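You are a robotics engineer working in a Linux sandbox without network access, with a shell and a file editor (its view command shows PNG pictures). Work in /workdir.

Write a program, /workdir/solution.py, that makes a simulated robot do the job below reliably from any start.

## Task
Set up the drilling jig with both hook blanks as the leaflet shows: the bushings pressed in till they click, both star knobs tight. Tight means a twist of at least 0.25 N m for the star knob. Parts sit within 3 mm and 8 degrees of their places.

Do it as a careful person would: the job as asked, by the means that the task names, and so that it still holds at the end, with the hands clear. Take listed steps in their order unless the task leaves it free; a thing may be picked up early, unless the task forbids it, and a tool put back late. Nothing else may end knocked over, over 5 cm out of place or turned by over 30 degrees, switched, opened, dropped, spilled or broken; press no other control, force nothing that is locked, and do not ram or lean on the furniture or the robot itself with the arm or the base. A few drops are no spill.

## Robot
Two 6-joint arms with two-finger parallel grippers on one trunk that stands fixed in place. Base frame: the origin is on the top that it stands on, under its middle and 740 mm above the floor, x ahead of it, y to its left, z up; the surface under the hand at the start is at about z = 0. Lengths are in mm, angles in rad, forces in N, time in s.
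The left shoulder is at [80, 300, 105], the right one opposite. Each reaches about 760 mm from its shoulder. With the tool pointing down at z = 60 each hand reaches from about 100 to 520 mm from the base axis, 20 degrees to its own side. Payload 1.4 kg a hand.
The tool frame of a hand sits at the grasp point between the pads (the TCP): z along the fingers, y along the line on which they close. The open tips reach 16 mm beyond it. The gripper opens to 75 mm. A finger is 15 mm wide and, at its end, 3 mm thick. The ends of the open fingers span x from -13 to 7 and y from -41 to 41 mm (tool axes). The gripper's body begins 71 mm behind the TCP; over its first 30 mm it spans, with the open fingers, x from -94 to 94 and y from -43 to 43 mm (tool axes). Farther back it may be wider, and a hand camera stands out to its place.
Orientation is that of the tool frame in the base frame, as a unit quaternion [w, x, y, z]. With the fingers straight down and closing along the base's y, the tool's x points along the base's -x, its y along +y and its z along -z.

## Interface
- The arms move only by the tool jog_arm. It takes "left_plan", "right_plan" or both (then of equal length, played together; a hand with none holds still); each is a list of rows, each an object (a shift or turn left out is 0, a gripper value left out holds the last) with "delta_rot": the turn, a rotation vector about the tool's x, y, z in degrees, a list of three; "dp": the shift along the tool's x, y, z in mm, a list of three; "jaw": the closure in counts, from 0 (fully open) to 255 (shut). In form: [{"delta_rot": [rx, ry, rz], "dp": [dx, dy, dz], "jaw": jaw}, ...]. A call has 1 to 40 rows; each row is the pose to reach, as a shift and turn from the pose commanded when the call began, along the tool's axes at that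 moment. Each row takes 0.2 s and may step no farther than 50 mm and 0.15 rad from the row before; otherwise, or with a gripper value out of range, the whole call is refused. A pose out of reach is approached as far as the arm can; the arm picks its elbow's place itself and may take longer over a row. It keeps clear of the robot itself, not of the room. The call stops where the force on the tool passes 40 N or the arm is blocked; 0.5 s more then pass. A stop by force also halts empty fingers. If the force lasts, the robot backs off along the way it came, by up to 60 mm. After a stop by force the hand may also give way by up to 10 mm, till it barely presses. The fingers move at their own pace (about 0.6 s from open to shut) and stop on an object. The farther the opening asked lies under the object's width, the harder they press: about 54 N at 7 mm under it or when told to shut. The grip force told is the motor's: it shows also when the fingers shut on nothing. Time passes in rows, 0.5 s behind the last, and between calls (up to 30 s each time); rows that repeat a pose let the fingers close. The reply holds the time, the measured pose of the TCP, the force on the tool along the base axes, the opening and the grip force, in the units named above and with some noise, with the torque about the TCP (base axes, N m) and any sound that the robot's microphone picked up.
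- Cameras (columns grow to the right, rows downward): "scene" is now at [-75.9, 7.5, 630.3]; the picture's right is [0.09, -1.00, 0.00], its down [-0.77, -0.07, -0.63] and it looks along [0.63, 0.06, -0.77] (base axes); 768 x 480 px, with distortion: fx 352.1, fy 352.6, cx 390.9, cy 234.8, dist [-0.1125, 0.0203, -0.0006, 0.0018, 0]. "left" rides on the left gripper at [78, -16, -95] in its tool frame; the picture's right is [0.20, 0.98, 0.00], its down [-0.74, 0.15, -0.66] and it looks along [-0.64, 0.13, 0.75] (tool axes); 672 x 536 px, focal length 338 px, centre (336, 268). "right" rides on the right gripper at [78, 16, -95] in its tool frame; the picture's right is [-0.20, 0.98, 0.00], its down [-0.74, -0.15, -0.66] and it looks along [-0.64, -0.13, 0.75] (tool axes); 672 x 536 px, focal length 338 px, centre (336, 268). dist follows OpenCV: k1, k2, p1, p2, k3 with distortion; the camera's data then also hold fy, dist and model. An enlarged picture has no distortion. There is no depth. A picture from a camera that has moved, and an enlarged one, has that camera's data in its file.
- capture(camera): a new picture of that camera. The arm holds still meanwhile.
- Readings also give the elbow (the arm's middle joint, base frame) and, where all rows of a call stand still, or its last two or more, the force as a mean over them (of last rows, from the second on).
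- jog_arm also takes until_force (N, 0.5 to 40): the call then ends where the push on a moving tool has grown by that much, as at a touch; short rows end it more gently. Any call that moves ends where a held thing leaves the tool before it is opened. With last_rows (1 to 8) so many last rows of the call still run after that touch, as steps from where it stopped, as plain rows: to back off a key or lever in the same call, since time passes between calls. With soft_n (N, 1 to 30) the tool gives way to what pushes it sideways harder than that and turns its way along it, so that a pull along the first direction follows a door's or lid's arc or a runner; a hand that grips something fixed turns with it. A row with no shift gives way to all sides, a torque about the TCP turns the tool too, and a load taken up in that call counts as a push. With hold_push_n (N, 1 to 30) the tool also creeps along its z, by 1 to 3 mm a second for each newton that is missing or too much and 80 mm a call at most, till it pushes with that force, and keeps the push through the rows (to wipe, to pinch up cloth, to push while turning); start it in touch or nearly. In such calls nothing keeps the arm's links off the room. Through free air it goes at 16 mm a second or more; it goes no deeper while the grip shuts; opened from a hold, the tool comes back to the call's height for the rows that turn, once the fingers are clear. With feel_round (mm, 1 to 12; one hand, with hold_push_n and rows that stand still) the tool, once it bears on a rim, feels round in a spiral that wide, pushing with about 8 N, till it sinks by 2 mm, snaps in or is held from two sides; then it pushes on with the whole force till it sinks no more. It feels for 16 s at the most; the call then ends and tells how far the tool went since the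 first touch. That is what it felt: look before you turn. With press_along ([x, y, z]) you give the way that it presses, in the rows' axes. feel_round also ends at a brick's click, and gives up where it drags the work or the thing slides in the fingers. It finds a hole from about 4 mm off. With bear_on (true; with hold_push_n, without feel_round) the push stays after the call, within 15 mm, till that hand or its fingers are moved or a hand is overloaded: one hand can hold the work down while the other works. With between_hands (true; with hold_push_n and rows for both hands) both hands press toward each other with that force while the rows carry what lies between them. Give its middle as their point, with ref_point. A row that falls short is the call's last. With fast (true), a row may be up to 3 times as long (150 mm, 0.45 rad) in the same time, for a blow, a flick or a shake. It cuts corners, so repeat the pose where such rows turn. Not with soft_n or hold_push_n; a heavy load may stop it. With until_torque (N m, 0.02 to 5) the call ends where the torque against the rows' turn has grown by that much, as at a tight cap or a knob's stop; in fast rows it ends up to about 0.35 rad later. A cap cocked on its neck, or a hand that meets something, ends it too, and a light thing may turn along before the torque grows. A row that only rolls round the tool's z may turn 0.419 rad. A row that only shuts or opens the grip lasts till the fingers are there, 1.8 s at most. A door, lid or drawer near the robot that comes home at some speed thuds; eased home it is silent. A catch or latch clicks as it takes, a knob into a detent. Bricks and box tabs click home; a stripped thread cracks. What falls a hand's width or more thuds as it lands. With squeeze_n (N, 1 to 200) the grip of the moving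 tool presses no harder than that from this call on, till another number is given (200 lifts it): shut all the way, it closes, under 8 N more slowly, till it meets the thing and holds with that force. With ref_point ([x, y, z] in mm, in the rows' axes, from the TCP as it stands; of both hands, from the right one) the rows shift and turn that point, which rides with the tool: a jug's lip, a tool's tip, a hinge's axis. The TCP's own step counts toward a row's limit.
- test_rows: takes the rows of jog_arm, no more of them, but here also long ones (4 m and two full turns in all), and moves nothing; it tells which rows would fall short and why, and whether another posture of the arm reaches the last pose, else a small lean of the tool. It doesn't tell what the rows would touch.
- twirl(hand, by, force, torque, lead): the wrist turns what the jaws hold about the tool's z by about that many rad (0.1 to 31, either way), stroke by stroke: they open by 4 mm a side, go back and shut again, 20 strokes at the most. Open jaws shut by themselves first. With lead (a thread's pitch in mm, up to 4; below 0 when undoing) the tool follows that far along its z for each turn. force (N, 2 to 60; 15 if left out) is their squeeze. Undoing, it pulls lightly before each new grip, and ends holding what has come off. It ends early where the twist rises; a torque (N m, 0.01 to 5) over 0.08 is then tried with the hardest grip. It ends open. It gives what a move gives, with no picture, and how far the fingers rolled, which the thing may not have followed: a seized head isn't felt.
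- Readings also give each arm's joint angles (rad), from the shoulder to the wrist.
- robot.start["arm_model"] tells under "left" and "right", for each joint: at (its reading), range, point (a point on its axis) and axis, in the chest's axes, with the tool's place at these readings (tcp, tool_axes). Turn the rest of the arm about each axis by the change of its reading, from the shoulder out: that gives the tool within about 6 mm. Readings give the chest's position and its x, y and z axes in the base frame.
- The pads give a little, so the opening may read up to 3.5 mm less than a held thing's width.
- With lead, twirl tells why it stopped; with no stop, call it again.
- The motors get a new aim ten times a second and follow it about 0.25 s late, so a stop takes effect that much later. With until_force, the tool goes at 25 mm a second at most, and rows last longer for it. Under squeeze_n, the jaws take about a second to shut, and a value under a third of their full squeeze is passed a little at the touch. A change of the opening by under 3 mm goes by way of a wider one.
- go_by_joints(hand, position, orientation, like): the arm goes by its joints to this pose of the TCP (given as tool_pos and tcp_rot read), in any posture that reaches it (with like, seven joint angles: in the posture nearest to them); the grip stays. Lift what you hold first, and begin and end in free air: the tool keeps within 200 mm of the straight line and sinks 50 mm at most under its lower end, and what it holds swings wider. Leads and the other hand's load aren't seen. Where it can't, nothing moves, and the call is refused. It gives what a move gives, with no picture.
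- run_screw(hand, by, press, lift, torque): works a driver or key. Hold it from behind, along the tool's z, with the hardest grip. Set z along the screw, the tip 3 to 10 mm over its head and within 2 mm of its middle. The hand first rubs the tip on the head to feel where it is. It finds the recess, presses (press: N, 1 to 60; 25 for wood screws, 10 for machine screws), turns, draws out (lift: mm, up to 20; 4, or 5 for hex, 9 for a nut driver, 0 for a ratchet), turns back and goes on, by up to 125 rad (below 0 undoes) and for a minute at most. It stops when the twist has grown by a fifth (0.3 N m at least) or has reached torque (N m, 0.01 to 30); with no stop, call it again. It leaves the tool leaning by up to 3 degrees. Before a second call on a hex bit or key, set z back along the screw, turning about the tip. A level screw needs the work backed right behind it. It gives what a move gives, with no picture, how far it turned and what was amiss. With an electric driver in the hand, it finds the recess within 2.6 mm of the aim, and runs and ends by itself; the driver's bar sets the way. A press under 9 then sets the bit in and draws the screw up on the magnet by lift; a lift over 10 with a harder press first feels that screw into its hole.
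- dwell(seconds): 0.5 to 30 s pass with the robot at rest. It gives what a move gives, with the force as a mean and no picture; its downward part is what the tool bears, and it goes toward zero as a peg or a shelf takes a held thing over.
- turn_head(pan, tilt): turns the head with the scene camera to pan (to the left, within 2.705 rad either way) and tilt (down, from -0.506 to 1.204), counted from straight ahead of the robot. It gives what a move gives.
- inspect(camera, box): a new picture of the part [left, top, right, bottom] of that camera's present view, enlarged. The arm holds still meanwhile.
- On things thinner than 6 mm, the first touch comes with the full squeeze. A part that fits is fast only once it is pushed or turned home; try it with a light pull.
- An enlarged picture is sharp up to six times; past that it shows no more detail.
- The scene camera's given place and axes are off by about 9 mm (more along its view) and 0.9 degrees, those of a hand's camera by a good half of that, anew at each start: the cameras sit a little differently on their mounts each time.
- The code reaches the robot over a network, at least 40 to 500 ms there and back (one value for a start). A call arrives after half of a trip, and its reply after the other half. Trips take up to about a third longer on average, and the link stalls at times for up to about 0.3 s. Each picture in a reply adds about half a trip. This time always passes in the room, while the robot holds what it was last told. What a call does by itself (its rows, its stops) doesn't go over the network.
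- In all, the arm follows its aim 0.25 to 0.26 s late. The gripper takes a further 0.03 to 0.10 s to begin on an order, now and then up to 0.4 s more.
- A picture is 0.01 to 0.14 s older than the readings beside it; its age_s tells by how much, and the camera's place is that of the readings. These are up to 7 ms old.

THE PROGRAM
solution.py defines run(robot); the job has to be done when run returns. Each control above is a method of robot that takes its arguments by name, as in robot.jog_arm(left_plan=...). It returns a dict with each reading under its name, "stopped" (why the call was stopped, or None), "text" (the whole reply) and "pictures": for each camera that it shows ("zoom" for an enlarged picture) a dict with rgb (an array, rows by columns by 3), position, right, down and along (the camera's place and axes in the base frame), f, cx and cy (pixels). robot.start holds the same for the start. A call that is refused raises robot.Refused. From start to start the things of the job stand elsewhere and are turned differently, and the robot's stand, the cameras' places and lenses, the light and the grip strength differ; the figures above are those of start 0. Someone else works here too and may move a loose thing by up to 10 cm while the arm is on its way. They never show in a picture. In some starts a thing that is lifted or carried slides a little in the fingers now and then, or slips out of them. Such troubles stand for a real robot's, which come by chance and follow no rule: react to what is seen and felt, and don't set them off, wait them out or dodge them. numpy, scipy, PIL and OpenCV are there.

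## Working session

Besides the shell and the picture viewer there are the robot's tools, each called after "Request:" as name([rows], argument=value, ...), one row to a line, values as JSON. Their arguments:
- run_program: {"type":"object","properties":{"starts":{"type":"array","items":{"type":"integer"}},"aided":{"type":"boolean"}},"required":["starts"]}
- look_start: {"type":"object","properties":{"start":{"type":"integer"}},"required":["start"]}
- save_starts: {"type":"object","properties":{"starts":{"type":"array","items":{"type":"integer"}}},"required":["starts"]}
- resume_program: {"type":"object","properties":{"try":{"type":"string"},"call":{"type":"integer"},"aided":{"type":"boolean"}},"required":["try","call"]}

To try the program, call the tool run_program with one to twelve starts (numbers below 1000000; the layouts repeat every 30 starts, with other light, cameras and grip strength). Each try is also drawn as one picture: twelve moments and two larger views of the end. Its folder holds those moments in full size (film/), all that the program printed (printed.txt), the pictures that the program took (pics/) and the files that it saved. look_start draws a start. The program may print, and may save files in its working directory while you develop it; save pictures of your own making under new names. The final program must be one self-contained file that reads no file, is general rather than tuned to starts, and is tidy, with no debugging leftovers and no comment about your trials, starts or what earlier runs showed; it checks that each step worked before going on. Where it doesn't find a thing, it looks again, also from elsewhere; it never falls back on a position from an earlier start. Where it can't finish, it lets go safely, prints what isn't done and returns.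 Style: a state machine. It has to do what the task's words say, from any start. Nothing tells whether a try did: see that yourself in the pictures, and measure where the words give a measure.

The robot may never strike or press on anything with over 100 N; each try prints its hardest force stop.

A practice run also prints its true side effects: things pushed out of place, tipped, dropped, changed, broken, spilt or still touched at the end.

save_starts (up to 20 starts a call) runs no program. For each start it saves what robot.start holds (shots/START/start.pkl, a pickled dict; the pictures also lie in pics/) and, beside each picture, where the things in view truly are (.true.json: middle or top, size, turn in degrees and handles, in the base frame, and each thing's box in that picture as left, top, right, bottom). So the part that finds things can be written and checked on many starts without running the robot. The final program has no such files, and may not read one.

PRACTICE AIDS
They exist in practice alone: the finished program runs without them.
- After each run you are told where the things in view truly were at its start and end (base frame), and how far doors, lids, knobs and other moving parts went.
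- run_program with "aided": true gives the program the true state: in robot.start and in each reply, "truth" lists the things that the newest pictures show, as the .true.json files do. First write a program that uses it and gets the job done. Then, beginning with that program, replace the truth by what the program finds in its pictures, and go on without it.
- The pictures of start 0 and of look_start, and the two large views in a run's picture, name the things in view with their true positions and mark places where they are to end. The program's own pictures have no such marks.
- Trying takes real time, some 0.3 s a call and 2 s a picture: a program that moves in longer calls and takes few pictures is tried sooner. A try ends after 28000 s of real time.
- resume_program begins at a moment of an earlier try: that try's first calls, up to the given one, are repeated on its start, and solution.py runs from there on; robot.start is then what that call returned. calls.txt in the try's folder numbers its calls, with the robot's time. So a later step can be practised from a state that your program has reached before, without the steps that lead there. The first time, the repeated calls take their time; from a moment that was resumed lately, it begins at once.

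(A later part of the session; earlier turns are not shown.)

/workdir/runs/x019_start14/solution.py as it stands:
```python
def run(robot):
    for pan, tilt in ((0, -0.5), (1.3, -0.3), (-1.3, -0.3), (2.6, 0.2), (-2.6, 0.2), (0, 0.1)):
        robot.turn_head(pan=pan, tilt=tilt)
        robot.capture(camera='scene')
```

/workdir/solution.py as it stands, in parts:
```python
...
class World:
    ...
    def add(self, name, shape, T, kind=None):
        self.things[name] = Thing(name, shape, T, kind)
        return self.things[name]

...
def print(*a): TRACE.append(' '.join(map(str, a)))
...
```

```bash
cd /workdir && cat src/d_vision.py; cat tools/build.py
```

```text
# ---------------------------------------------------------------------------
# Vision: solids are drawn where they are believed to be, and their edges are
# moved onto the edges of the picture
# ---------------------------------------------------------------------------

NEAR_PLANE = 15.0
TONE = np.array([[1 / 3, 1 / 3, 1 / 3], [1, -1, 0], [0, -1, 1]], np.float32)
CONTRAST = np.array([1.0, 1.3, 1.3], np.float32)
SHADE = 0.5


def tones(rgb):
    """Log brightness, redness and blueness."""
    return np.log(np.asarray(rgb, np.float32) + 8) @ TONE.T


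class View:
    """A picture without distortion, and the pose of the camera that took it."""

    def __init__(self, picture, camera_pose):
        self.rgb = cv2.GaussianBlur(np.asarray(picture['rgb'], np.float32), (0, 0), 0.6)
        self.height, self.width = self.rgb.shape[:2]
        self.f = float(picture['f'])
        self.centre = np.array([picture['cx'], picture['cy']], float) - 0.5
        self.pose = camera_pose
        self.cast = None

    def project(self, points):
        local = apply(inv(self.pose), points)
        return self.pixels(local), local[..., 2]

    def pixels(self, local):
        return local[..., :2] / np.maximum(local[..., 2:], 1e-3) * self.f + self.centre

    def rays(self, uv):
        uv = np.asarray(uv, float)
        return np.concatenate([(uv - self.centre) / self.f, np.ones(uv.shape[:-1] + (1,))], -1)

    def on_plane(self, uv, z):
        ray = self.rays(uv) @ self.pose[:3, :3].T
        return self.pose[:3, 3] + ray * (z - self.pose[2, 3]) / ray[..., 2:]

    def inside(self, uv, margin=0):
        return ((uv[..., 0] >= margin) & (uv[..., 0] <= self.width - 1 - margin)
                & (uv[..., 1] >= margin) & (uv[..., 1] <= self.height - 1 - margin))


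def clip_near(loop):
    if loop[:, 2].min() >= NEAR_PLANE:
        return loop
    kept = []
    for a, b in zip(loop, np.roll(loop, -1, 0)):
        if a[2] >= NEAR_PLANE:
            kept.append(a)
        if (a[2] >= NEAR_PLANE) != (b[2] >= NEAR_PLANE):
            kept.append(a + (b - a) * (NEAR_PLANE - a[2]) / (b[2] - a[2]))
    return np.array(kept).reshape(-1, 3)


class Drawing:
    """The face, body and material that each pixel of a view should show."""

    def __init__(self, view, bodies):
        self.view, self.names = view, list(bodies)
        self.face = np.zeros((view.height, view.width), np.int32)
        nearness = self.nearness = np.zeros(self.face.shape, np.float32)
        planes, owners, materials = [np.zeros((1, 3))], [[-1]], [[0]]
        across = ((np.arange(view.width) - view.centre[0]) / view.f).astype(np.float32)
        down = ((np.arange(view.height) - view.centre[1]) / view.f).astype(np.float32)[:, None]
        size, count = np.array([view.width, view.height]), 1
        for number, (shape, T) in enumerate(bodies.values()):
            M = inv(view.pose) @ T
            vertices, normals = apply(M, shape.vertices), shape.normals @ M[:3, :3].T
            offsets = np.sum(normals * apply(M, shape.middles), 1)
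            plane = (normals / np.minimum(offsets, -1e-6)[:, None]).astype(np.float32)
            uv, ahead = view.pixels(vertices), vertices[:, 2].min() >= NEAR_PLANE
            unseen = vertices[:, 2].max() < NEAR_PLANE or ahead and np.any((uv.max(0) < 0) | (uv.min(0) > size))
            for k in [] if unseen else np.flatnonzero(offsets < -1e-3):
                loops = [uv[loop] if ahead else view.pixels(clip_near(vertices[loop])) for loop in shape.faces[k]]
                if len(loops[0]) < 3:
                    continue
                u0, v0 = np.maximum(loops[0].min(0), 0).astype(int)
                u1, v1 = np.minimum(loops[0].max(0) + 2, size).astype(int)
                if u1 <= u0 or v1 <= v0:
                    continue
                mask = np.zeros((v1 - v0, u1 - u0), np.uint8)
                cv2.fillPoly(mask, [((p - (u0, v0)) * 16).astype(np.int32) for p in loops if len(p) > 2], 1, shift=4)
                near = plane[k, 0] * across[u0:u1] + (plane[k, 1] * down[v0:v1] + plane[k, 2])
                near = np.minimum(near, np.float32(1 / max(vertices[shape.faces[k][0], 2].min(), NEAR_PLANE)))
                front = (mask > 0) & (near > nearness[v0:v1, u0:u1])
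                nearness[v0:v1, u0:u1][front] = near[front]
                self.face[v0:v1, u0:u1][front] = count + k
            planes.append(plane)
            owners.append([number] * len(plane))
            materials.append(shape.materials)
            count += len(plane)
        self.planes, self.owners = np.vstack(planes), np.concatenate(owners)
        self.materials = np.concatenate(materials)

    def face_at(self, uv):
        u = np.clip(np.round(uv[:, 0]), 0, self.view.width - 1).astype(int)
        v = np.clip(np.round(uv[:, 1]), 0, self.view.height - 1).astype(int)
        return self.face[v, u]

    def mask(self, names):
        return np.isin(self.owners, [self.names.index(n) for n in names if n in self.names])[self.face]

    def colour_cast(self):
        """How the picture's tones differ from the nominal ones, judged on the large surfaces."""
        material = self.materials[self.face[::6, ::6]]
        large = np.isin(material, [MATERIALS.index(m) for m in ('table', 'board', 'base')])
        if large.sum() < 200:
            return np.zeros(3, np.float32)
        return np.median(tones(self.view.rgb[::6, ::6][large]) - COLOURS[material[large], :3], 0)


def likeness(tone, material, shade=0.0):
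    """From 0 to 1: how well the tones suit the materials, if shadow may take so much off their brightness."""
    model = COLOURS[material]
    miss = tone - model[..., :3]
    miss[..., 0] -= np.clip(miss[..., 0], -shade, 0)
    return np.exp(-0.25 * np.sum((miss / model[..., 3:]) ** 2, -1))


class Edges:
    """The visible edge points of some bodies in a view, and the picture's edges near each."""

    CHOICES = 4

    def __init__(self, drawing, bodies, names, spacing):
        view = self.view = drawing.view
        eye = view.pose[:3, 3]
        hand = drawing.mask([n for n in drawing.names if 'finger' in n and n not in names])
        hand = cv2.dilate(hand.astype(np.uint8), np.ones((7, 7), np.uint8))
        found = []
        for name in names:
            shape, T = bodies[name]
            sight = apply(inv(T), eye) - shape.points
            facing = np.einsum('nkj,nj->nk', shape.normals[shape.sides], sight) > 0
            index = np.flatnonzero((facing[:, 0] != facing[:, 1]) | (facing[:, 0] & shape.sharp))
            points = apply(T, shape.points[index])
            uv, depth = view.project(points)
            seen = view.inside(uv, 3) & (depth > NEAR_PLANE)
            index, points, uv, depth = index[seen], points[seen], uv[seen], depth[seen]
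            along = view.project(points + 0.1 * shape.tangents[index] @ T[:3, :3].T)[0] - uv
            normal = along[:, ::-1] * (-1, 1) / (norm(along, axis=1)[:, None] + 1e-9)
            faces = np.stack([drawing.face_at(uv + s * normal) for s in (-1.7, 1.7)], 1)
            behind = 1 / np.maximum(np.einsum('nkj,nj->nk', drawing.planes[faces], view.rays(uv)), 1e-6)
            clear = behind > depth[:, None] - 1.5 - 2 * depth[:, None] / view.f
            own = drawing.owners[faces] == drawing.names.index(name)
            keep = clear.any(1) & (clear | own).all(1) & own.any(1) & (norm(along, axis=1) > 0.015 * view.f / depth)
            keep &= hand[uv[:, 1].astype(int), uv[:, 0].astype(int)] == 0
            cell = np.column_stack([uv // spacing, shape.sides[index].min(1)])[keep]
            pick = np.flatnonzero(keep)[np.unique(cell, axis=0, return_index=True)[1]]
            sides = np.stack([drawing.materials[drawing.face_at(uv[pick] + s * normal[pick])] for s in (-2.5, 2.5)], 1)
            found.append((points[pick], uv[pick], normal[pick], sides))
        self.points, self.uv, self.normal, self.sides = map(np.concatenate, zip(*found))
        self.outline = self.sides[:, 0] != self.sides[:, 1]

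    def search(self, reach):
        """Find the likeliest few edges within so many pixels of each point."""
        view, count = self.view, len(self.uv)
        steps = np.arange(-reach - 3, reach + 4, dtype=np.float32)
        line = self.uv[:, None] + steps[None, :, None] * self.normal[:, None]
        aside = (self.normal[:, ::-1] * (1, -1))[:, None]
        rgb = sum(cv2.remap(view.rgb, (line + s * aside).astype(np.float32), None, cv2.INTER_LINEAR,
                            borderMode=cv2.BORDER_REPLICATE) for s in (-1.3, 0, 1.3)) / 3
        tone = tones(rgb) - view.cast
        contrast = norm((tone[:, 4:-2] - tone[:, 2:-4]) * CONTRAST, axis=2)
        before, after = (tone[:, :-6] + tone[:, 1:-5]) / 2, (tone[:, 6:] + tone[:, 5:-1]) / 2
        match = (0.05 + likeness(before, self.sides[:, :1], SHADE)) * (0.05 + likeness(after, self.sides[:, 1:], SHADE))
        slope = norm(rgb[:, 4:-2] - rgb[:, 2:-4], axis=2)
        peak = np.zeros(slope.shape, bool)
        peak[:, 1:-1] = (slope[:, 1:-1] >= slope[:, :-2]) & (slope[:, 1:-1] > slope[:, 2:])
        score = peak * view.inside(line[:, 3:-3], 1) * match * contrast ** 3 / (contrast ** 3 + 0.1 ** 3)
        best = np.argsort(-score, 1)[:, :self.CHOICES]
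        rows = np.arange(count)[:, None]
        a, b, c = (slope[rows, np.clip(best + d, 0, 2 * reach)] for d in (-1, 0, 1))
        self.offsets = best - reach + np.clip(0.5 * (a - c) / np.minimum(a - 2 * b + c, -1e-6), -0.5, 0.5)
        self.scores = score[rows, best] * np.where(self.outline, 1.0, 0.5)[:, None]

    def linearise(self, D, pivot, axes):
        """Pixel shifts across the edges under the displacement D, and their rates of change."""
        points = apply(D, self.points)
        uv, depth = self.view.project(points)
        slant = np.sum(self.normal * (uv - self.view.centre), 1)
        push = np.column_stack([self.normal * self.view.f, -slant]) / depth[:, None] @ self.view.pose[:3, :3].T
        rates = np.hstack([push @ axes, np.cross(points - apply(D, pivot), push) @ axes])
        return np.sum((uv - self.uv) * self.normal, 1), rates


@dataclass
class Fit:
    move: np.ndarray        # displacement of the fitted bodies, in the world
    support: float          # share of their outline that the pictures confirm
    count: int              # number of outline points looked at
    information: np.ndarray  # what the pictures tell about the six parameters


def align(views, bodies, names, pivot, sigma, axes=np.eye(3), riders=()):
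    """Displace the named bodies as one so that their edges meet those of the pictures.

    sigma holds the doubt (mm along the axes, degrees about them through the pivot).
    Riders move along, but their edges do not count.
    """
    pivot, sigma = np.asarray(pivot, float), np.asarray(sigma, float) * np.repeat([1, DEG], 3)
    x, information, edges = np.zeros(6), np.diag(sigma ** -2), []
    rng = np.random.default_rng(0)

    def displacement(x):
        return about(pivot, axes @ x[3:], axes @ x[:3])

    def refine(x, back, widths):
        for width in widths:
            parts = [e.linearise(displacement(x) @ back, apply(inv(back), pivot), axes) for e in edges]
            moved, rates = map(np.concatenate, zip(*parts))
            miss = offsets - moved[:, None]
            share = scores * np.exp(-0.5 * (miss / width) ** 2)
            total = share.sum(1)
            weight = share / (total + 0.08)[:, None] / (1.5 * width) ** 2
            information = rates.T @ (rates * weight.sum(1)[:, None]) + np.diag(sigma ** -2)
            x = x + np.linalg.solve(information, rates.T @ (weight * miss).sum(1) - x / sigma ** 2)
        return x, information, total

    for stage in range(5):
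        back = inv(displacement(x))
        placed = {n: (s, displacement(x) @ T if n in names or n in riders else T) for n, (s, T) in bodies.items()}
        edges = []
        for view in views:
            drawing = Drawing(view, placed)
            view.cast = drawing.colour_cast()
            edges.append(Edges(drawing, placed, names, 5 if stage else 7))
        edges = [e for e in edges if len(e.uv)]
        if sum(len(e.uv) for e in edges) < 12:
            return Fit(np.eye(4), 0.0, 0, np.zeros((6, 6)))
        rates = np.vstack([e.linearise(np.eye(4), apply(displacement(x), pivot), axes)[1] for e in edges])
        if stage == 0:
            reach = int(np.clip(2.5 * np.percentile(norm(rates * sigma, axis=1), 80), 6, 90))
        for e in edges:
            e.search(reach)
        offsets, scores = np.vstack([e.offsets for e in edges]), np.vstack([e.scores for e in edges])
        starts, width = [x], min(reach / 3, 2.0)
        if stage == 0 and reach > 8:
            width = max(reach / 9, 2.0)
            starts += best_guesses(rng, rates, sigma, offsets, scores, width)
        widths = np.geomspace(width, max(width / 2.5, 0.6), 10)
        trials = [refine(start, back, widths) for start in starts]
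        x, information, total = max(trials, key=lambda t: 0.3 * np.log(0.08 + t[2]).sum() - 0.5 * np.sum((t[0] / sigma) ** 2))
        if reach <= 4:
            break
        reach = max(reach // 3, 4)
    outline = np.concatenate([e.outline for e in edges])
    support = float(max(np.mean(total[outline] > 0.05), np.mean(total > 0.05))) if outline.any() else 0.0
    return Fit(displacement(x), support, int(outline.sum()), information - np.diag(sigma ** -2))


def best_guesses(rng, rates, sigma, offsets, scores, width, count=5):
    """Draw displacements within the doubt and keep those that bring the most edges together."""
    some = rng.permutation(len(rates))[:250]
    guesses = rng.normal(size=(1500, 6)) * sigma * 1.2
    for spread in (0.3, None):
        miss = (offsets[some] - (guesses @ rates[some].T)[..., None]).astype(np.float32)
        merit = np.log(0.15 + np.sum(scores[some] * np.exp(-0.5 * (miss / (1.3 * width)) ** 2), 2)).sum(1)
        order = np.argsort(-merit)
        if spread is None:
            return list(guesses[order[:4 * count:4]])
        guesses = np.repeat(guesses[order[:30]], 30, 0) + rng.normal(size=(900, 6)) * sigma * spread


import glob,sys
src=''.join(open(f).read() for f in sorted(glob.glob('/workdir/src/*.py'))).rstrip()+'\n'
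extra=''.join('\n\n'+open(f).read() for f in sys.argv[1:])
open('/workdir/solution.py','w').write(src+extra)
compile(src+extra,'solution.py','exec')
print(len(src.split('\n')),'lines')
```

```bash
cd /workdir && awk '/^== \[.*(INSERT|PRESS|CHECK) (left|right) bushing/{p=1} /^== \[.*(APPROACH|GRASP|CARRY)/{p=0} p' runs/041_start352/trace.txt | grep -v "fit[0-9]* .*board\|find" | cut -c1-230 | head -120
```

```text
== [38] call 159 t344 INSERT left bushing 
    #160 t348.6 jog_a l n19  tool [  8.52 -42.25  88.66] F [-0.4, 0.0, -1.5] Tz 0.02 w 16.5 54.9  
      fit481 162_left.png base sup 0.88 n299 [ 0.11 -0.78 -0.  ] [ 0.   -0.   -0.03] 0.1s
      fit482 162_left.png guide bar 0 sup 0.96 n284 [-0.1   0.85  0.01] [-0.   -0.   -0.07] 0.1s
      fit483 163_zoom.png drill bushing 0 sup 0.96 n78 [ 0.09 -0.02 -0.1 ] [0.03 0.1  0.09] 0.2s
    #163 t354.2 jog_a l n19 {'hold_push_n': 1.5} tool [ 10.7  -43.68  85.09] F [-0.1, -0.2, 2.2] Tz 0.0 w 16.5 55.2  
      fit485 165_left.png drill bushing 0 sup 0.95 n40 [-0.37  0.03  0.45] [ 0.81  0.19 -0.02] 0.1s
   misfit [ 3.9 10.5]
    #165 t360.5 jog_a l n25 {'hold_push_n': 1.5} tool [  7.68 -41.31  85.02] F [-0.6, 1.1, 2.4] Tz 0.02 w 16.5 54.6  
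      fit487 167_left.png drill bushing 0 sup 0.93 n43 [-0.03  0.    0.08] [ 0.1   0.15 -0.  ] 0.1s
   misfit [ 2.  10.6]
    #167 t368.0 jog_a l n31 {'hold_push_n': 1.5} tool [  9.66 -39.3   76.46] F [-1.6, 1.1, 0.2] Tz 0.0 w 16.5 54.9  heard: snap
      fit489 169_left.png drill bushing 0 sup 1.00 n25 [ 0.09 -0.05 -0.01] [-0.04  0.36 -0.  ] 0.1s
   misfit [0.6 0.8]
    #169 t371.8 jog_a l n13 {'hold_push_n': 4} tool [  9.47 -38.89  75.46] F [0.5, -1.0, 7.4] Tz -0.01 w 16.5 55.3  
   misfit [2.3 0.1]
      fit491 171_left.png drill bushing 0 sup 1.00 n26 [ 0.09 -0.   -0.1 ] [ 0.02  0.13 -0.  ] 0.1s
   misfit [0.7 0.8]
    #171 t374.1 jog_a l n5 {'hold_push_n': 1.5} tool [  9.57 -38.89  75.66] F [-2.0, 2.1, 2.6] Tz -0.02 w 16.5 55.0  
    #172 t375.6 jog_a l n1  tool [  8.97 -39.09  75.75] F [1.0, -1.9, 0.7] Tz 0.04 w 31.4 0.0  
    #173 t376.9 jog_a l n3  tool [  9.48 -38.24  94.69] F [-3.1, 2.3, -1.2] Tz 0.01 w 31.4 0.1  
    #174 t377.8 jog_a l n1  tool [ 10.09 -38.79 114.18] F [-4.1, 3.5, -2.2] Tz 0.01 w 31.4 0.1  
== [39] call 174 t378 CHECK left bushing 
      fit493 176_left.png base sup 0.98 n255 [-0.09  0.05 -0.01] [0.   0.   0.07] 0.1s
      fit494 176_left.png guide bar 0 sup 0.97 n263 [ 0.44 -0.12  0.  ] [ 0.   -0.   -0.09] 0.1s
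      fit495 177_zoom.png drill bushing 0 sup 0.87 n122 [-0.53  0.65  1.52] [-0.49 -1.42 -0.23] 0.2s
   misfit [1.4 1.9]
== [40] call 176 t378 CHOOSE left bushing 
== [44] call 190 t412 INSERT right bushing 
    #191 t416.2 jog_a r n19  tool [13.46 37.89 87.7 ] F [-1.8, -1.6, -0.3] Tz 0.01 w 16.5 55.0  
      fit543 193_right.png base sup 1.00 n222 [ 0.04  0.06 -0.01] [-0.    0.   -0.07] 0.1s
      fit544 193_right.png guide bar 0 sup 0.99 n103 [-0.17  0.49  0.  ] [0.   0.   0.45] 0.1s
      fit545 194_zoom.png drill bushing 1 sup 0.81 n83 [-1.39 -0.68  1.05] [ 3.39 -3.74  1.24] 0.2s
      fit546 194_zoom.png drill bushing 1 sup 0.82 n83 [-0.   -0.03  0.01] [0.17 0.04 0.13] 0.2s
    #194 t421.9 jog_a r n19 {'hold_push_n': 1.5} tool [10.86 37.93 76.94] F [-4.8, -4.4, -0.5] Tz -0.04 w 16.5 54.8  
      fit548 196_right.png drill bushing 1 sup 0.64 n96 [ 0.52  0.2  -0.33] [ 0.01  0.79 -0.01] 0.1s
   misfit [0.5 2.7]
    #196 t425.8 jog_a r n13 {'hold_push_n': 4} tool [10.17 37.92 75.67] F [-1.0, -4.1, 4.2] Tz -0.01 w 16.5 55.6  
   misfit [3.2 0.9]
      fit550 198_right.png drill bushing 1 sup 0.60 n97 [ 0.23  0.06 -0.13] [0.03 0.74 0.  ] 0.1s
   misfit [0.8 2.6]
    #198 t428.2 jog_a r n6 {'hold_push_n': 10} tool [ 9.82 38.07 74.45] F [3.4, -4.8, 9.6] Tz 0.01 w 16.5 54.9  
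    #199 t429.9 jog_a r n5 {'hold_push_n': 1.5} tool [ 9.84 38.52 75.9 ] F [-1.1, -3.9, 3.9] Tz -0.03 w 16.5 54.7  heard: snap
    #200 t431.0 jog_a r n1  tool [12.63 40.57 76.64] F [3.1, 0.0, 4.8] Tz -0.01 w 31.4 0.1  heard: pop
    #201 t432.3 jog_a r n3  tool [10.5  39.   90.67] F [2.6, 0.7, -2.3] Tz 0.03 w 31.4 0.0  
    #202 t433.2 jog_a r n1  tool [ 10.75  39.22 109.96] F [1.7, 0.7, -1.5] Tz 0.0 w 31.4 0.1  
== [45] call 202 t433 CHECK right bushing 
      fit552 204_right.png base sup 1.00 n150 [ 0.11  0.05 -0.  ] [-0.    0.    0.02] 0.1s
      fit553 204_right.png guide bar 0 sup 1.00 n125 [-0.5  0.1  0. ] [ 0.    0.   -0.28] 0.1s
      fit554 205_zoom.png drill bushing 1 sup 0.88 n115 [-0.19  0.12  2.41] [-1.43  1.   -0.09] 0.1s
   misfit [0.3 2.8]
== [46] call 204 t433 CHOOSE right bushing 
== [47] call 204 t433 PRESS left bushing 
    #205 t439.9 jog_a r n24  tool [ -46.23 -314.52  692.57] F [-0.2, 0.2, -0.6] Tz 0.04 w 74.9 0.2  
    #206 t441.0 jog_a r n2  tool [-111.22 -342.46  728.6 ] F [0.7, 0.3, 1.3] Tz 0.06 w 74.9 0.1  
    #207 t446.0 jog_a l n21  tool [  8.59 -41.51 111.04] F [-4.1, 3.5, -2.7] Tz -0.01 w 0.0 38.8  
    #209 t447.8 jog_a l n3  tool [  7.   -39.79  86.74] F [2.9, -3.0, 1.0] Tz -0.03 w 0.0 38.7  
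    #210 t448.7 jog_a l n1  tool [  9.67 -40.93  89.63] F [-1.5, 1.1, -1.0] Tz -0.01 w 0.0 39.1  
    #211 t450.6 jog_a l n6 {'hold_push_n': 4} tool [  9.41 -40.57  85.23] F [1.4, -2.8, 5.2] Tz 0.02 w 0.0 38.5  
    #212 t452.5 jog_a l n6 {'hold_push_n': 10} tool [  9.22 -40.26  84.22] F [1.7, -3.0, 10.4] Tz -0.03 w 0.0 38.9  
    #213 t454.4 jog_a l n6 {'hold_push_n': 18} tool [  9.13 -40.14  83.01] F [1.2, -2.7, 17.2] Tz 0.0 w 0.0 38.8  
    #214 t456.3 jog_a l n6 {'hold_push_n': 28} tool [  7.75 -39.01  79.91] F [-0.2, -0.3, 27.4] Tz -0.01 w 0.0 39.1  
    #215 t457.9 jog_a l n5 {'hold_push_n': 1.5} tool [  9.62 -40.37  84.63] F [-4.2, 3.5, 5.6] Tz 0.02 w 0.0 39.2  
    #216 t459.5 jog_a l n4  tool [ 10.77 -41.31 111.83] F [-4.0, 3.6, -1.9] Tz 0.0 w 0.0 38.8  
    #217 t461.0 jog_a l n1  tool [ 10.46 -41.81 112.21] F [0.2, 0.2, 0.7] Tz 0.03 w 37.0 0.0  
== [48] call 217 t461 CHECK left bushing 
      fit557 219_left.png base sup 0.98 n272 [ 0.04  0.07 -0.01] [ 0.  0. -0.] 0.1s
      fit558 219_left.png guide bar 0 sup 0.96 n244 [ 0.05 -0.15  0.01] [-0.   -0.   -0.21] 0.1s
      fit559 220_zoom.png drill bushing 0 sup 0.89 n122 [-1.22  0.63  2.13] [-0.36 -1.1  -1.4 ] 0.2s
   misfit [1.5 2.4]
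   misfit [1.5 2.4]
== [49] call 219 t461 CHOOSE left bushing 
== [50] call 219 t461 PRESS left bushing 
    #220 t463.2 jog_a l n1  tool [  7.76 -39.52 108.24] F [1.7, -2.7, 1.1] Tz -0.01 w 0.0 42.0  
    #222 t465.0 jog_a l n3  tool [  6.58 -39.22  87.23] F [3.9, -3.4, 1.5] Tz -0.02 w 0.0 42.5  
    #223 t465.9 jog_a l n1  tool [  8.08 -40.24  88.62] F [3.5, -2.9, 1.3] Tz 0.02 w 0.0 42.9  
    #224 t467.8 jog_a l n6 {'hold_push_n': 4} tool [  8.21 -40.19  84.62] F [2.1, -1.5, 5.5] Tz 0.0 w 0.0 42.2  
    #225 t469.7 jog_a l n6 {'hold_push_n': 10} tool [  8.12 -40.08  83.61] F [1.3, -1.8, 9.7] Tz 0.03 w 0.0 42.7  
    #226 t471.6 jog_a l n6 {'hold_push_n': 18} tool [  7.84 -39.77  82.2 ] F [2.1, -1.9, 18.0] Tz 0.01 w 0.0 42.2  
    #227 t473.5 jog_a l n6 {'hold_push_n': 28} tool [  6.66 -38.83  79.09] F [-0.9, 0.0, 27.2] Tz 0.06 w 0.0 42.4  
    #228 t475.2 jog_a l n5 {'hold_push_n': 1.5} tool [  8.42 -40.09  83.81] F [-3.1, 2.2, 4.3] Tz 0.01 w 0.0 42.3  
    #229 t476.8 jog_a l n4  tool [  9.49 -41.14 110.21] F [-4.4, 4.0, -2.8] Tz 0.0 w 0.0 42.3  
    #230 t478.3 jog_a l n1  tool [  9.59 -41.74 110.89] F [0.4, -0.1, -0.3] Tz -0.01 w 37.0 0.0  
== [51] call 230 t478 CHECK left bushing 
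      fit562 232_left.png base sup 0.99 n275 [ 0.05  0.07 -0.01] [ 0.    0.   -0.03] 0.1s
      fit563 232_left.png guide bar 0 sup 0.96 n246 [ 0.04 -0.19  0.01] [-0.   -0.    0.04] 0.1s
      fit564 233_zoom.png drill bushing 0 sup 0.85 n123 [-0.97  0.59  1.99] [-0.29 -1.18 -0.59] 0.2s
   misfit [1.5 2.3]
   misfit [1.5 2.3]
== [52] call 232 t478 CHOOSE left bushing 
== [53] call 232 t478 PRESS left bushing 
    #233 t481.0 jog_a l n1  tool [  7.84 -40.35 109.29] F [-0.9, 1.3, 0.1] Tz 0.02 w 0.0 42.2  
    #235 t482.9 jog_a l n3  tool [  5.95 -39.49  87.05] F [4.4, -3.3, 1.7] Tz 0.0 w 0.0 41.8  
    #236 t483.8 jog_a l n1  tool [  8.04 -40.72  89.44] F [-3.4, 3.8, -0.6] Tz 0.0 w 0.0 42.4  
    #237 t485.7 jog_a l n6 {'hold_push_n': 4} tool [  7.58 -40.06  84.55] F [1.5, -2.0, 6.0] Tz 0.01 w 0.0 42.4  
    #238 t487.6 jog_a l n6 {'hold_push_n': 10} tool [  7.68 -40.15  83.75] F [2.7, -2.7, 11.3] Tz 0.02 w 0.0 41.9  
    #239 t489.5 jog_a l n6 {'hold_push_n': 18} tool [  7.19 -40.13  82.52] F [0.9, -0.9, 18.2] Tz 0.01 w 0.0 42.4  
    #240 t491.4 jog_a l n6 {'hold_push_n': 28} tool [  6.21 -38.4   79.63] F [-0.1, 0.3, 27.7] Tz 0.0 w 0.0 42.6  
    #241 t493.1 jog_a l n5 {'hold_push_n': 1.5} tool [  7.78 -40.25  84.03] F [-3.3, 3.6, 5.0] Tz -0.02 w 0.0 42.6  
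    #242 t494.6 jog_a l n4  tool [  9.35 -41.61 111.03] F [-4.1, 3.7, -2.7] Tz 0.0 w 0.0 42.2  
    #243 t496.1 jog_a l n1  tool [  9.25 -41.81 111.43] F [0.1, -0.5, 0.2] Tz 0.0 w 37.0 0.1  
== [54] call 243 t496 CHECK left bushing 
      fit567 245_left.png base sup 0.97 n282 [ 0.06 -0.1  -0.01] [ 0.    0.   -0.03] 0.1s
      fit568 245_left.png guide bar 0 sup 0.97 n245 [0.01 0.09 0.01] [-0.   -0.   -0.01] 0.1s
      fit569 246_zoom.png drill bushing 0 sup 0.84 n123 [-1.11  0.77  2.17] [-0.25 -1.12  0.93] 0.2s
   misfit [1.6 2.4]
   misfit [1.6 2.4]
== [55] call 245 t496 CHOOSE left bushing 
== [56] call 245 t496 PRESS right bushing 
    #246 t498.7 jog_a l n3  tool [  6.63  45.76 108.39] F [3.5, -2.3, 0.6] Tz 0.02 w 0.0 42.4  
    #248 t500.4 jog_a l n3  tool [ 9.36 46.01 89.34] F [3.3, -1.7, 1.0] Tz -0.02 w 0.0 42.8  
    #249 t501.3 jog_a l n1  tool [ 8.17 44.33 88.91] F [1.3, 0.3, -0.6] Tz -0.02 w 0.0 42.5  
    #250 t503.2 jog_a l n6 {'hold_push_n': 4} tool [ 8.5  44.08 84.21] F [-0.1, -1.1, 5.0] Tz -0.02 w 0.0 42.1  heard: snap
    #251 t504.9 jog_a l n5 {'hold_push_n': 1.5} tool [ 8.6  43.98 84.31] F [0.0, 0.1, 3.7] Tz -0.02 w 0.0 42.5  
    #252 t506.4 jog_a l n4  tool [  9.    43.47 111.7 ] F [0.2, 0.4, -1.4] Tz -0.02 w 0.0 42.1  
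    #253 t507.5 jog_a l n1  tool [  9.7   43.46 112.3 ] F [-1.9, 0.5, -0.4] Tz -0.03 w 37.0 0.0  
== [57] call 253 t508 CHECK right bushing 
      fit572 255_left.png base sup 1.00 n341 [0.06 0.1  0.  ] [-0.    0.   -0.02] 0.1s
      fit573 255_left.png guide bar 0 sup 0.97 n239 [-0.05 -0.01  0.01] [-0.   -0.    0.08] 0.1s
      fit574 256_zoom.png drill bushing 1 sup 0.84 n119 [-1.34  0.48  2.15] [-0.15 -1.03  1.58] 0.1s
```

```bash
cd /workdir && python tools/build.py && python - <<'E'
import ast,re,collections
src=open('solution.py').read()
t=ast.parse(src)
names=collections.Counter(re.findall(r'[A-Za-z_][A-Za-z_0-9]*',src))
defs=set()
for n in ast.walk(t):
    if isinstance(n,(ast.FunctionDef,ast.ClassDef)): defs.add(n.name)
    if isinstance(n,ast.Name) and isinstance(n.ctx,ast.Store): defs.add(n.id)
    if isinstance(n,ast.Attribute) and isinstance(n.ctx,ast.Store): defs.add(n.attr)
    if isinstance(n,ast.arg): defs.add(n.arg)
print('used once:',[d for d in defs if names[d]==1])
L=src.split('\n')
print('long', collections.Counter(len(l)//10*10 for l in L if len(l)>120))
for i,l in enumerate(L):
    if len(l)>130: print(i+1,len(l))
E
python -m pyflakes solution.py 2>&1 | head; python -m pycodestyle --version 2>&1 | head -1
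```

```text
2319 lines
used once: ['hand_over', 'orient', 'LEAN_STEP', 'choose', 'give_up', 'run_down', 'check', 'grasp', 'finish', 'insert', 'examine', 'approach', 'tighten', 'recover', 'carry', 'set_down']
long Counter({120: 25, 130: 7, 140: 2})
436 140
1180 136
1410 133
1529 137
1598 146
1776 131
python3.13: No module named pyflakes
python3.13: No module named pycodestyle
```

```bash
cd /workdir && awk 'length>120{print FILENAME":"FNR": "$0}' src/*.py; cat tools/sub.py
```

```text
src/c_models.py:40: FOOT = Shape([('foot', walls(np.vstack([arc(x, y, 8, a, a + 90, 4) for x, y, a in FOOT_CORNERS]), -105, -104.6), [])], 2.5)
src/c_models.py:42:     (-45, 45, -48, 48, -40, 310), (-45, 285, -45, 45, -40, 105), (-40, 105, -45, 45, -110, 40), (-95, 110, -50, 50, -190, -60))]
src/c_models.py:205:     pinches = [Pinch((-6, -8, 4.5), Y, 24, (3.8, 2.3, 0.8)), Pinch((-25, -8, 4.5), Y, 24, (4, 1), 3), Pinch((25, 0, 4.5), Y, 40, (4, 1), 3),
src/c_models.py:214:     pinches = [Pinch((0, 0, 4.8), Y, 18, (2.6, 1.3)), Pinch((0, 0, -4.5), Y, 12, (2.6, 1.3), 3), Pinch((0, 0, 0), Z, 18, (2,), 5)]
src/c_models.py:227:     pinches = [Pinch((0, 0, 5), Y, 40, (6.5, 3.5)), Pinch((0, 0, 0), Z, 25, (6, 2), 5), Pinch((0, 0, -10.5), Y, 20.6, (4, 2), 6)]
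src/c_models.py:266:         *(Seat(f'{name} knob', KNOB, 'base', shift(STUD_X, STUD_Y * s, 70.5), 12, THREAD_LENGTH, (8, 13)) for name, s in sides)]
src/d_vision.py:249:         x, information, total = max(trials, key=lambda t: 0.3 * np.log(0.08 + t[2]).sum() - 0.5 * np.sum((t[0] / sigma) ** 2))
src/e_world.py:54:         return self.terrain(part), Terrain({name: body for name, body in self.bodies(part).items() if name not in loose})
src/f_arm.py:47:     return np.stack([-side * swing, lift, elbow, pitch + math.pi - lift - elbow, 90 * DEG + side * roll, side * spin], -1)
src/f_arm.py:192:         return {f'{self.name} limb {k}': body for k, body in enumerate(zip(LIMBS[:count], self.model.frames(self.joints)))}
src/f_arm.py:209:         aside, over = norm(centres[..., :2] - TRUNK_AXES[:, :2], axis=-1), np.maximum(centres[..., Z] - TRUNK_AXES[:, Z], 0)
src/f_arm.py:329:                     ways += [via for via in self.postures_above(tool, height - tool[2, 3])[:6] if room(q, via, TIGHT).min() > floor][:2]
src/f_arm.py:338:             if all(room(a, b, WIDE).min() > 0 for a, b in legs) and all(self.is_allowed(*np.linspace(*leg, 30)) for leg in legs):
src/g_plan.py:61:         cost = 3 * np.maximum(1 - free / 0.3, 0) ** 2 + 0.15 * np.maximum(NEAR_TRUNK - clear, 0) + 0.05 * np.abs(q[:, 5])
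src/g_plan.py:72:         strains = [self.strain(arm, tools.reshape(-1, 4, 4) @ shift(z=-back), 0, FULL_OPENING) for back in (0, STAND_OFF)]
src/g_plan.py:76:         """The arm and the pose of its tool that best point the fingers at a point from a distance, through all the moves."""
src/g_plan.py:99:         for along, move in itertools.product((0, 0.4, -0.4), sorted(filter(grips_after, moves), key=grips_after, reverse=True)):
src/g_plan.py:193:         costs = costs[:, None, None] + self.strain_with_stand_off(taker, picks) + self.onward[self.arms.index(taker), grips]
src/g_plan.py:205:         costs = self.strain(arm, shift(z=2) @ tools, 30, transfer.opening) + self.exposure(tools @ arm.hold) + distance / 100 + angle
src/g_plan.py:206:         return replace(transfer, put=tools[costs.argmin()] if np.isfinite(costs).any() else transfer.pick, goal=Goal.GROUND)
src/h_find.py:74:         rivals = 0.3 * np.max([likeness(tone, MATERIALS.index(other.material)) for other in KINDS if other is not kind], 0)
src/h_find.py:94:                 find = self.best([self.fitted(T @ spin, labels == k) for T in guesses for spin in self.kind.spins], expected)
src/h_find.py:96:                 finds.append(self.best([find, *(self.fitted(find.pose @ turn(axis, math.pi), labels == k) for axis in flips)], expected))
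src/h_find.py:145:         whole = cv2.contourArea(cv2.convexHull(self.view.project(apply(T, np.vstack(self.marks)))[0].astype(np.float32)))
src/h_find.py:165:         a, b = (cv2.GaussianBlur(np.dstack([field.real, field.imag]), (0, 0), k * blur) * inside for field, k in ((seen, 0.5), (drawn[box], 0.9)))
src/h_find.py:169:         """Level a pose that is nearly level, and slide it along its line of sight till it rests on the nearer ground."""
src/i_sight.py:46:         fit = align([view], World().bodies(), ['board', 'fittings', 'base'], (0, 0, 0), (10, 10, 10, 1, 1, 1.5), riders=['table'])
src/i_sight.py:54:         fit = align([view], bodies, feet, robot[:3, 3], (8, 8, 0.01, 0.01, 0.01, 0.8), riders=set(bodies) - set(World().things))
src/i_sight.py:115:         fit = align([view], bodies, ['finger 1', 'finger -1'], view.pose[:3, 3], (5, 5, 5, 0.3, 0.3, 0.3), riders=bodies)
src/i_sight.py:165:                                 thing.pose[:3, 3], sigma, axes, names), spin) for spin in spins), key=lambda pair: pair[0].support)
src/j_job.py:60:                 arm.travel(vantage(arm, math.atan2(outward[Y], outward[X]), 240, 150, spin * arm.side), self.world.terrain())
src/j_job.py:301:                 arm.glide(shift(z=-arm.held.kind.lowest(arm.held.pose)) @ arm.tool, pace=5, may_touch=True, until_force=10)
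src/j_job.py:311:         undone = [f'the {seat.name} is not ' + ('in place' if not seat.part else 'tight' if seat.kind is KNOB else 'pressed home')
src/j_job.py:500:         if not self.sight.refit(arm, self.sight.close_up(arm, knob), knob, (0.7, 0.7, 2, 0.1, 0.1, 8), spins=KNOB.spins):
def sub(p,*pairs):
    p='/workdir/'+p; s=open(p).read()
    for a,b in pairs:
        assert a in s,(p,a)
        s=s.replace(a,b)
    open(p,'w').write(s)
```

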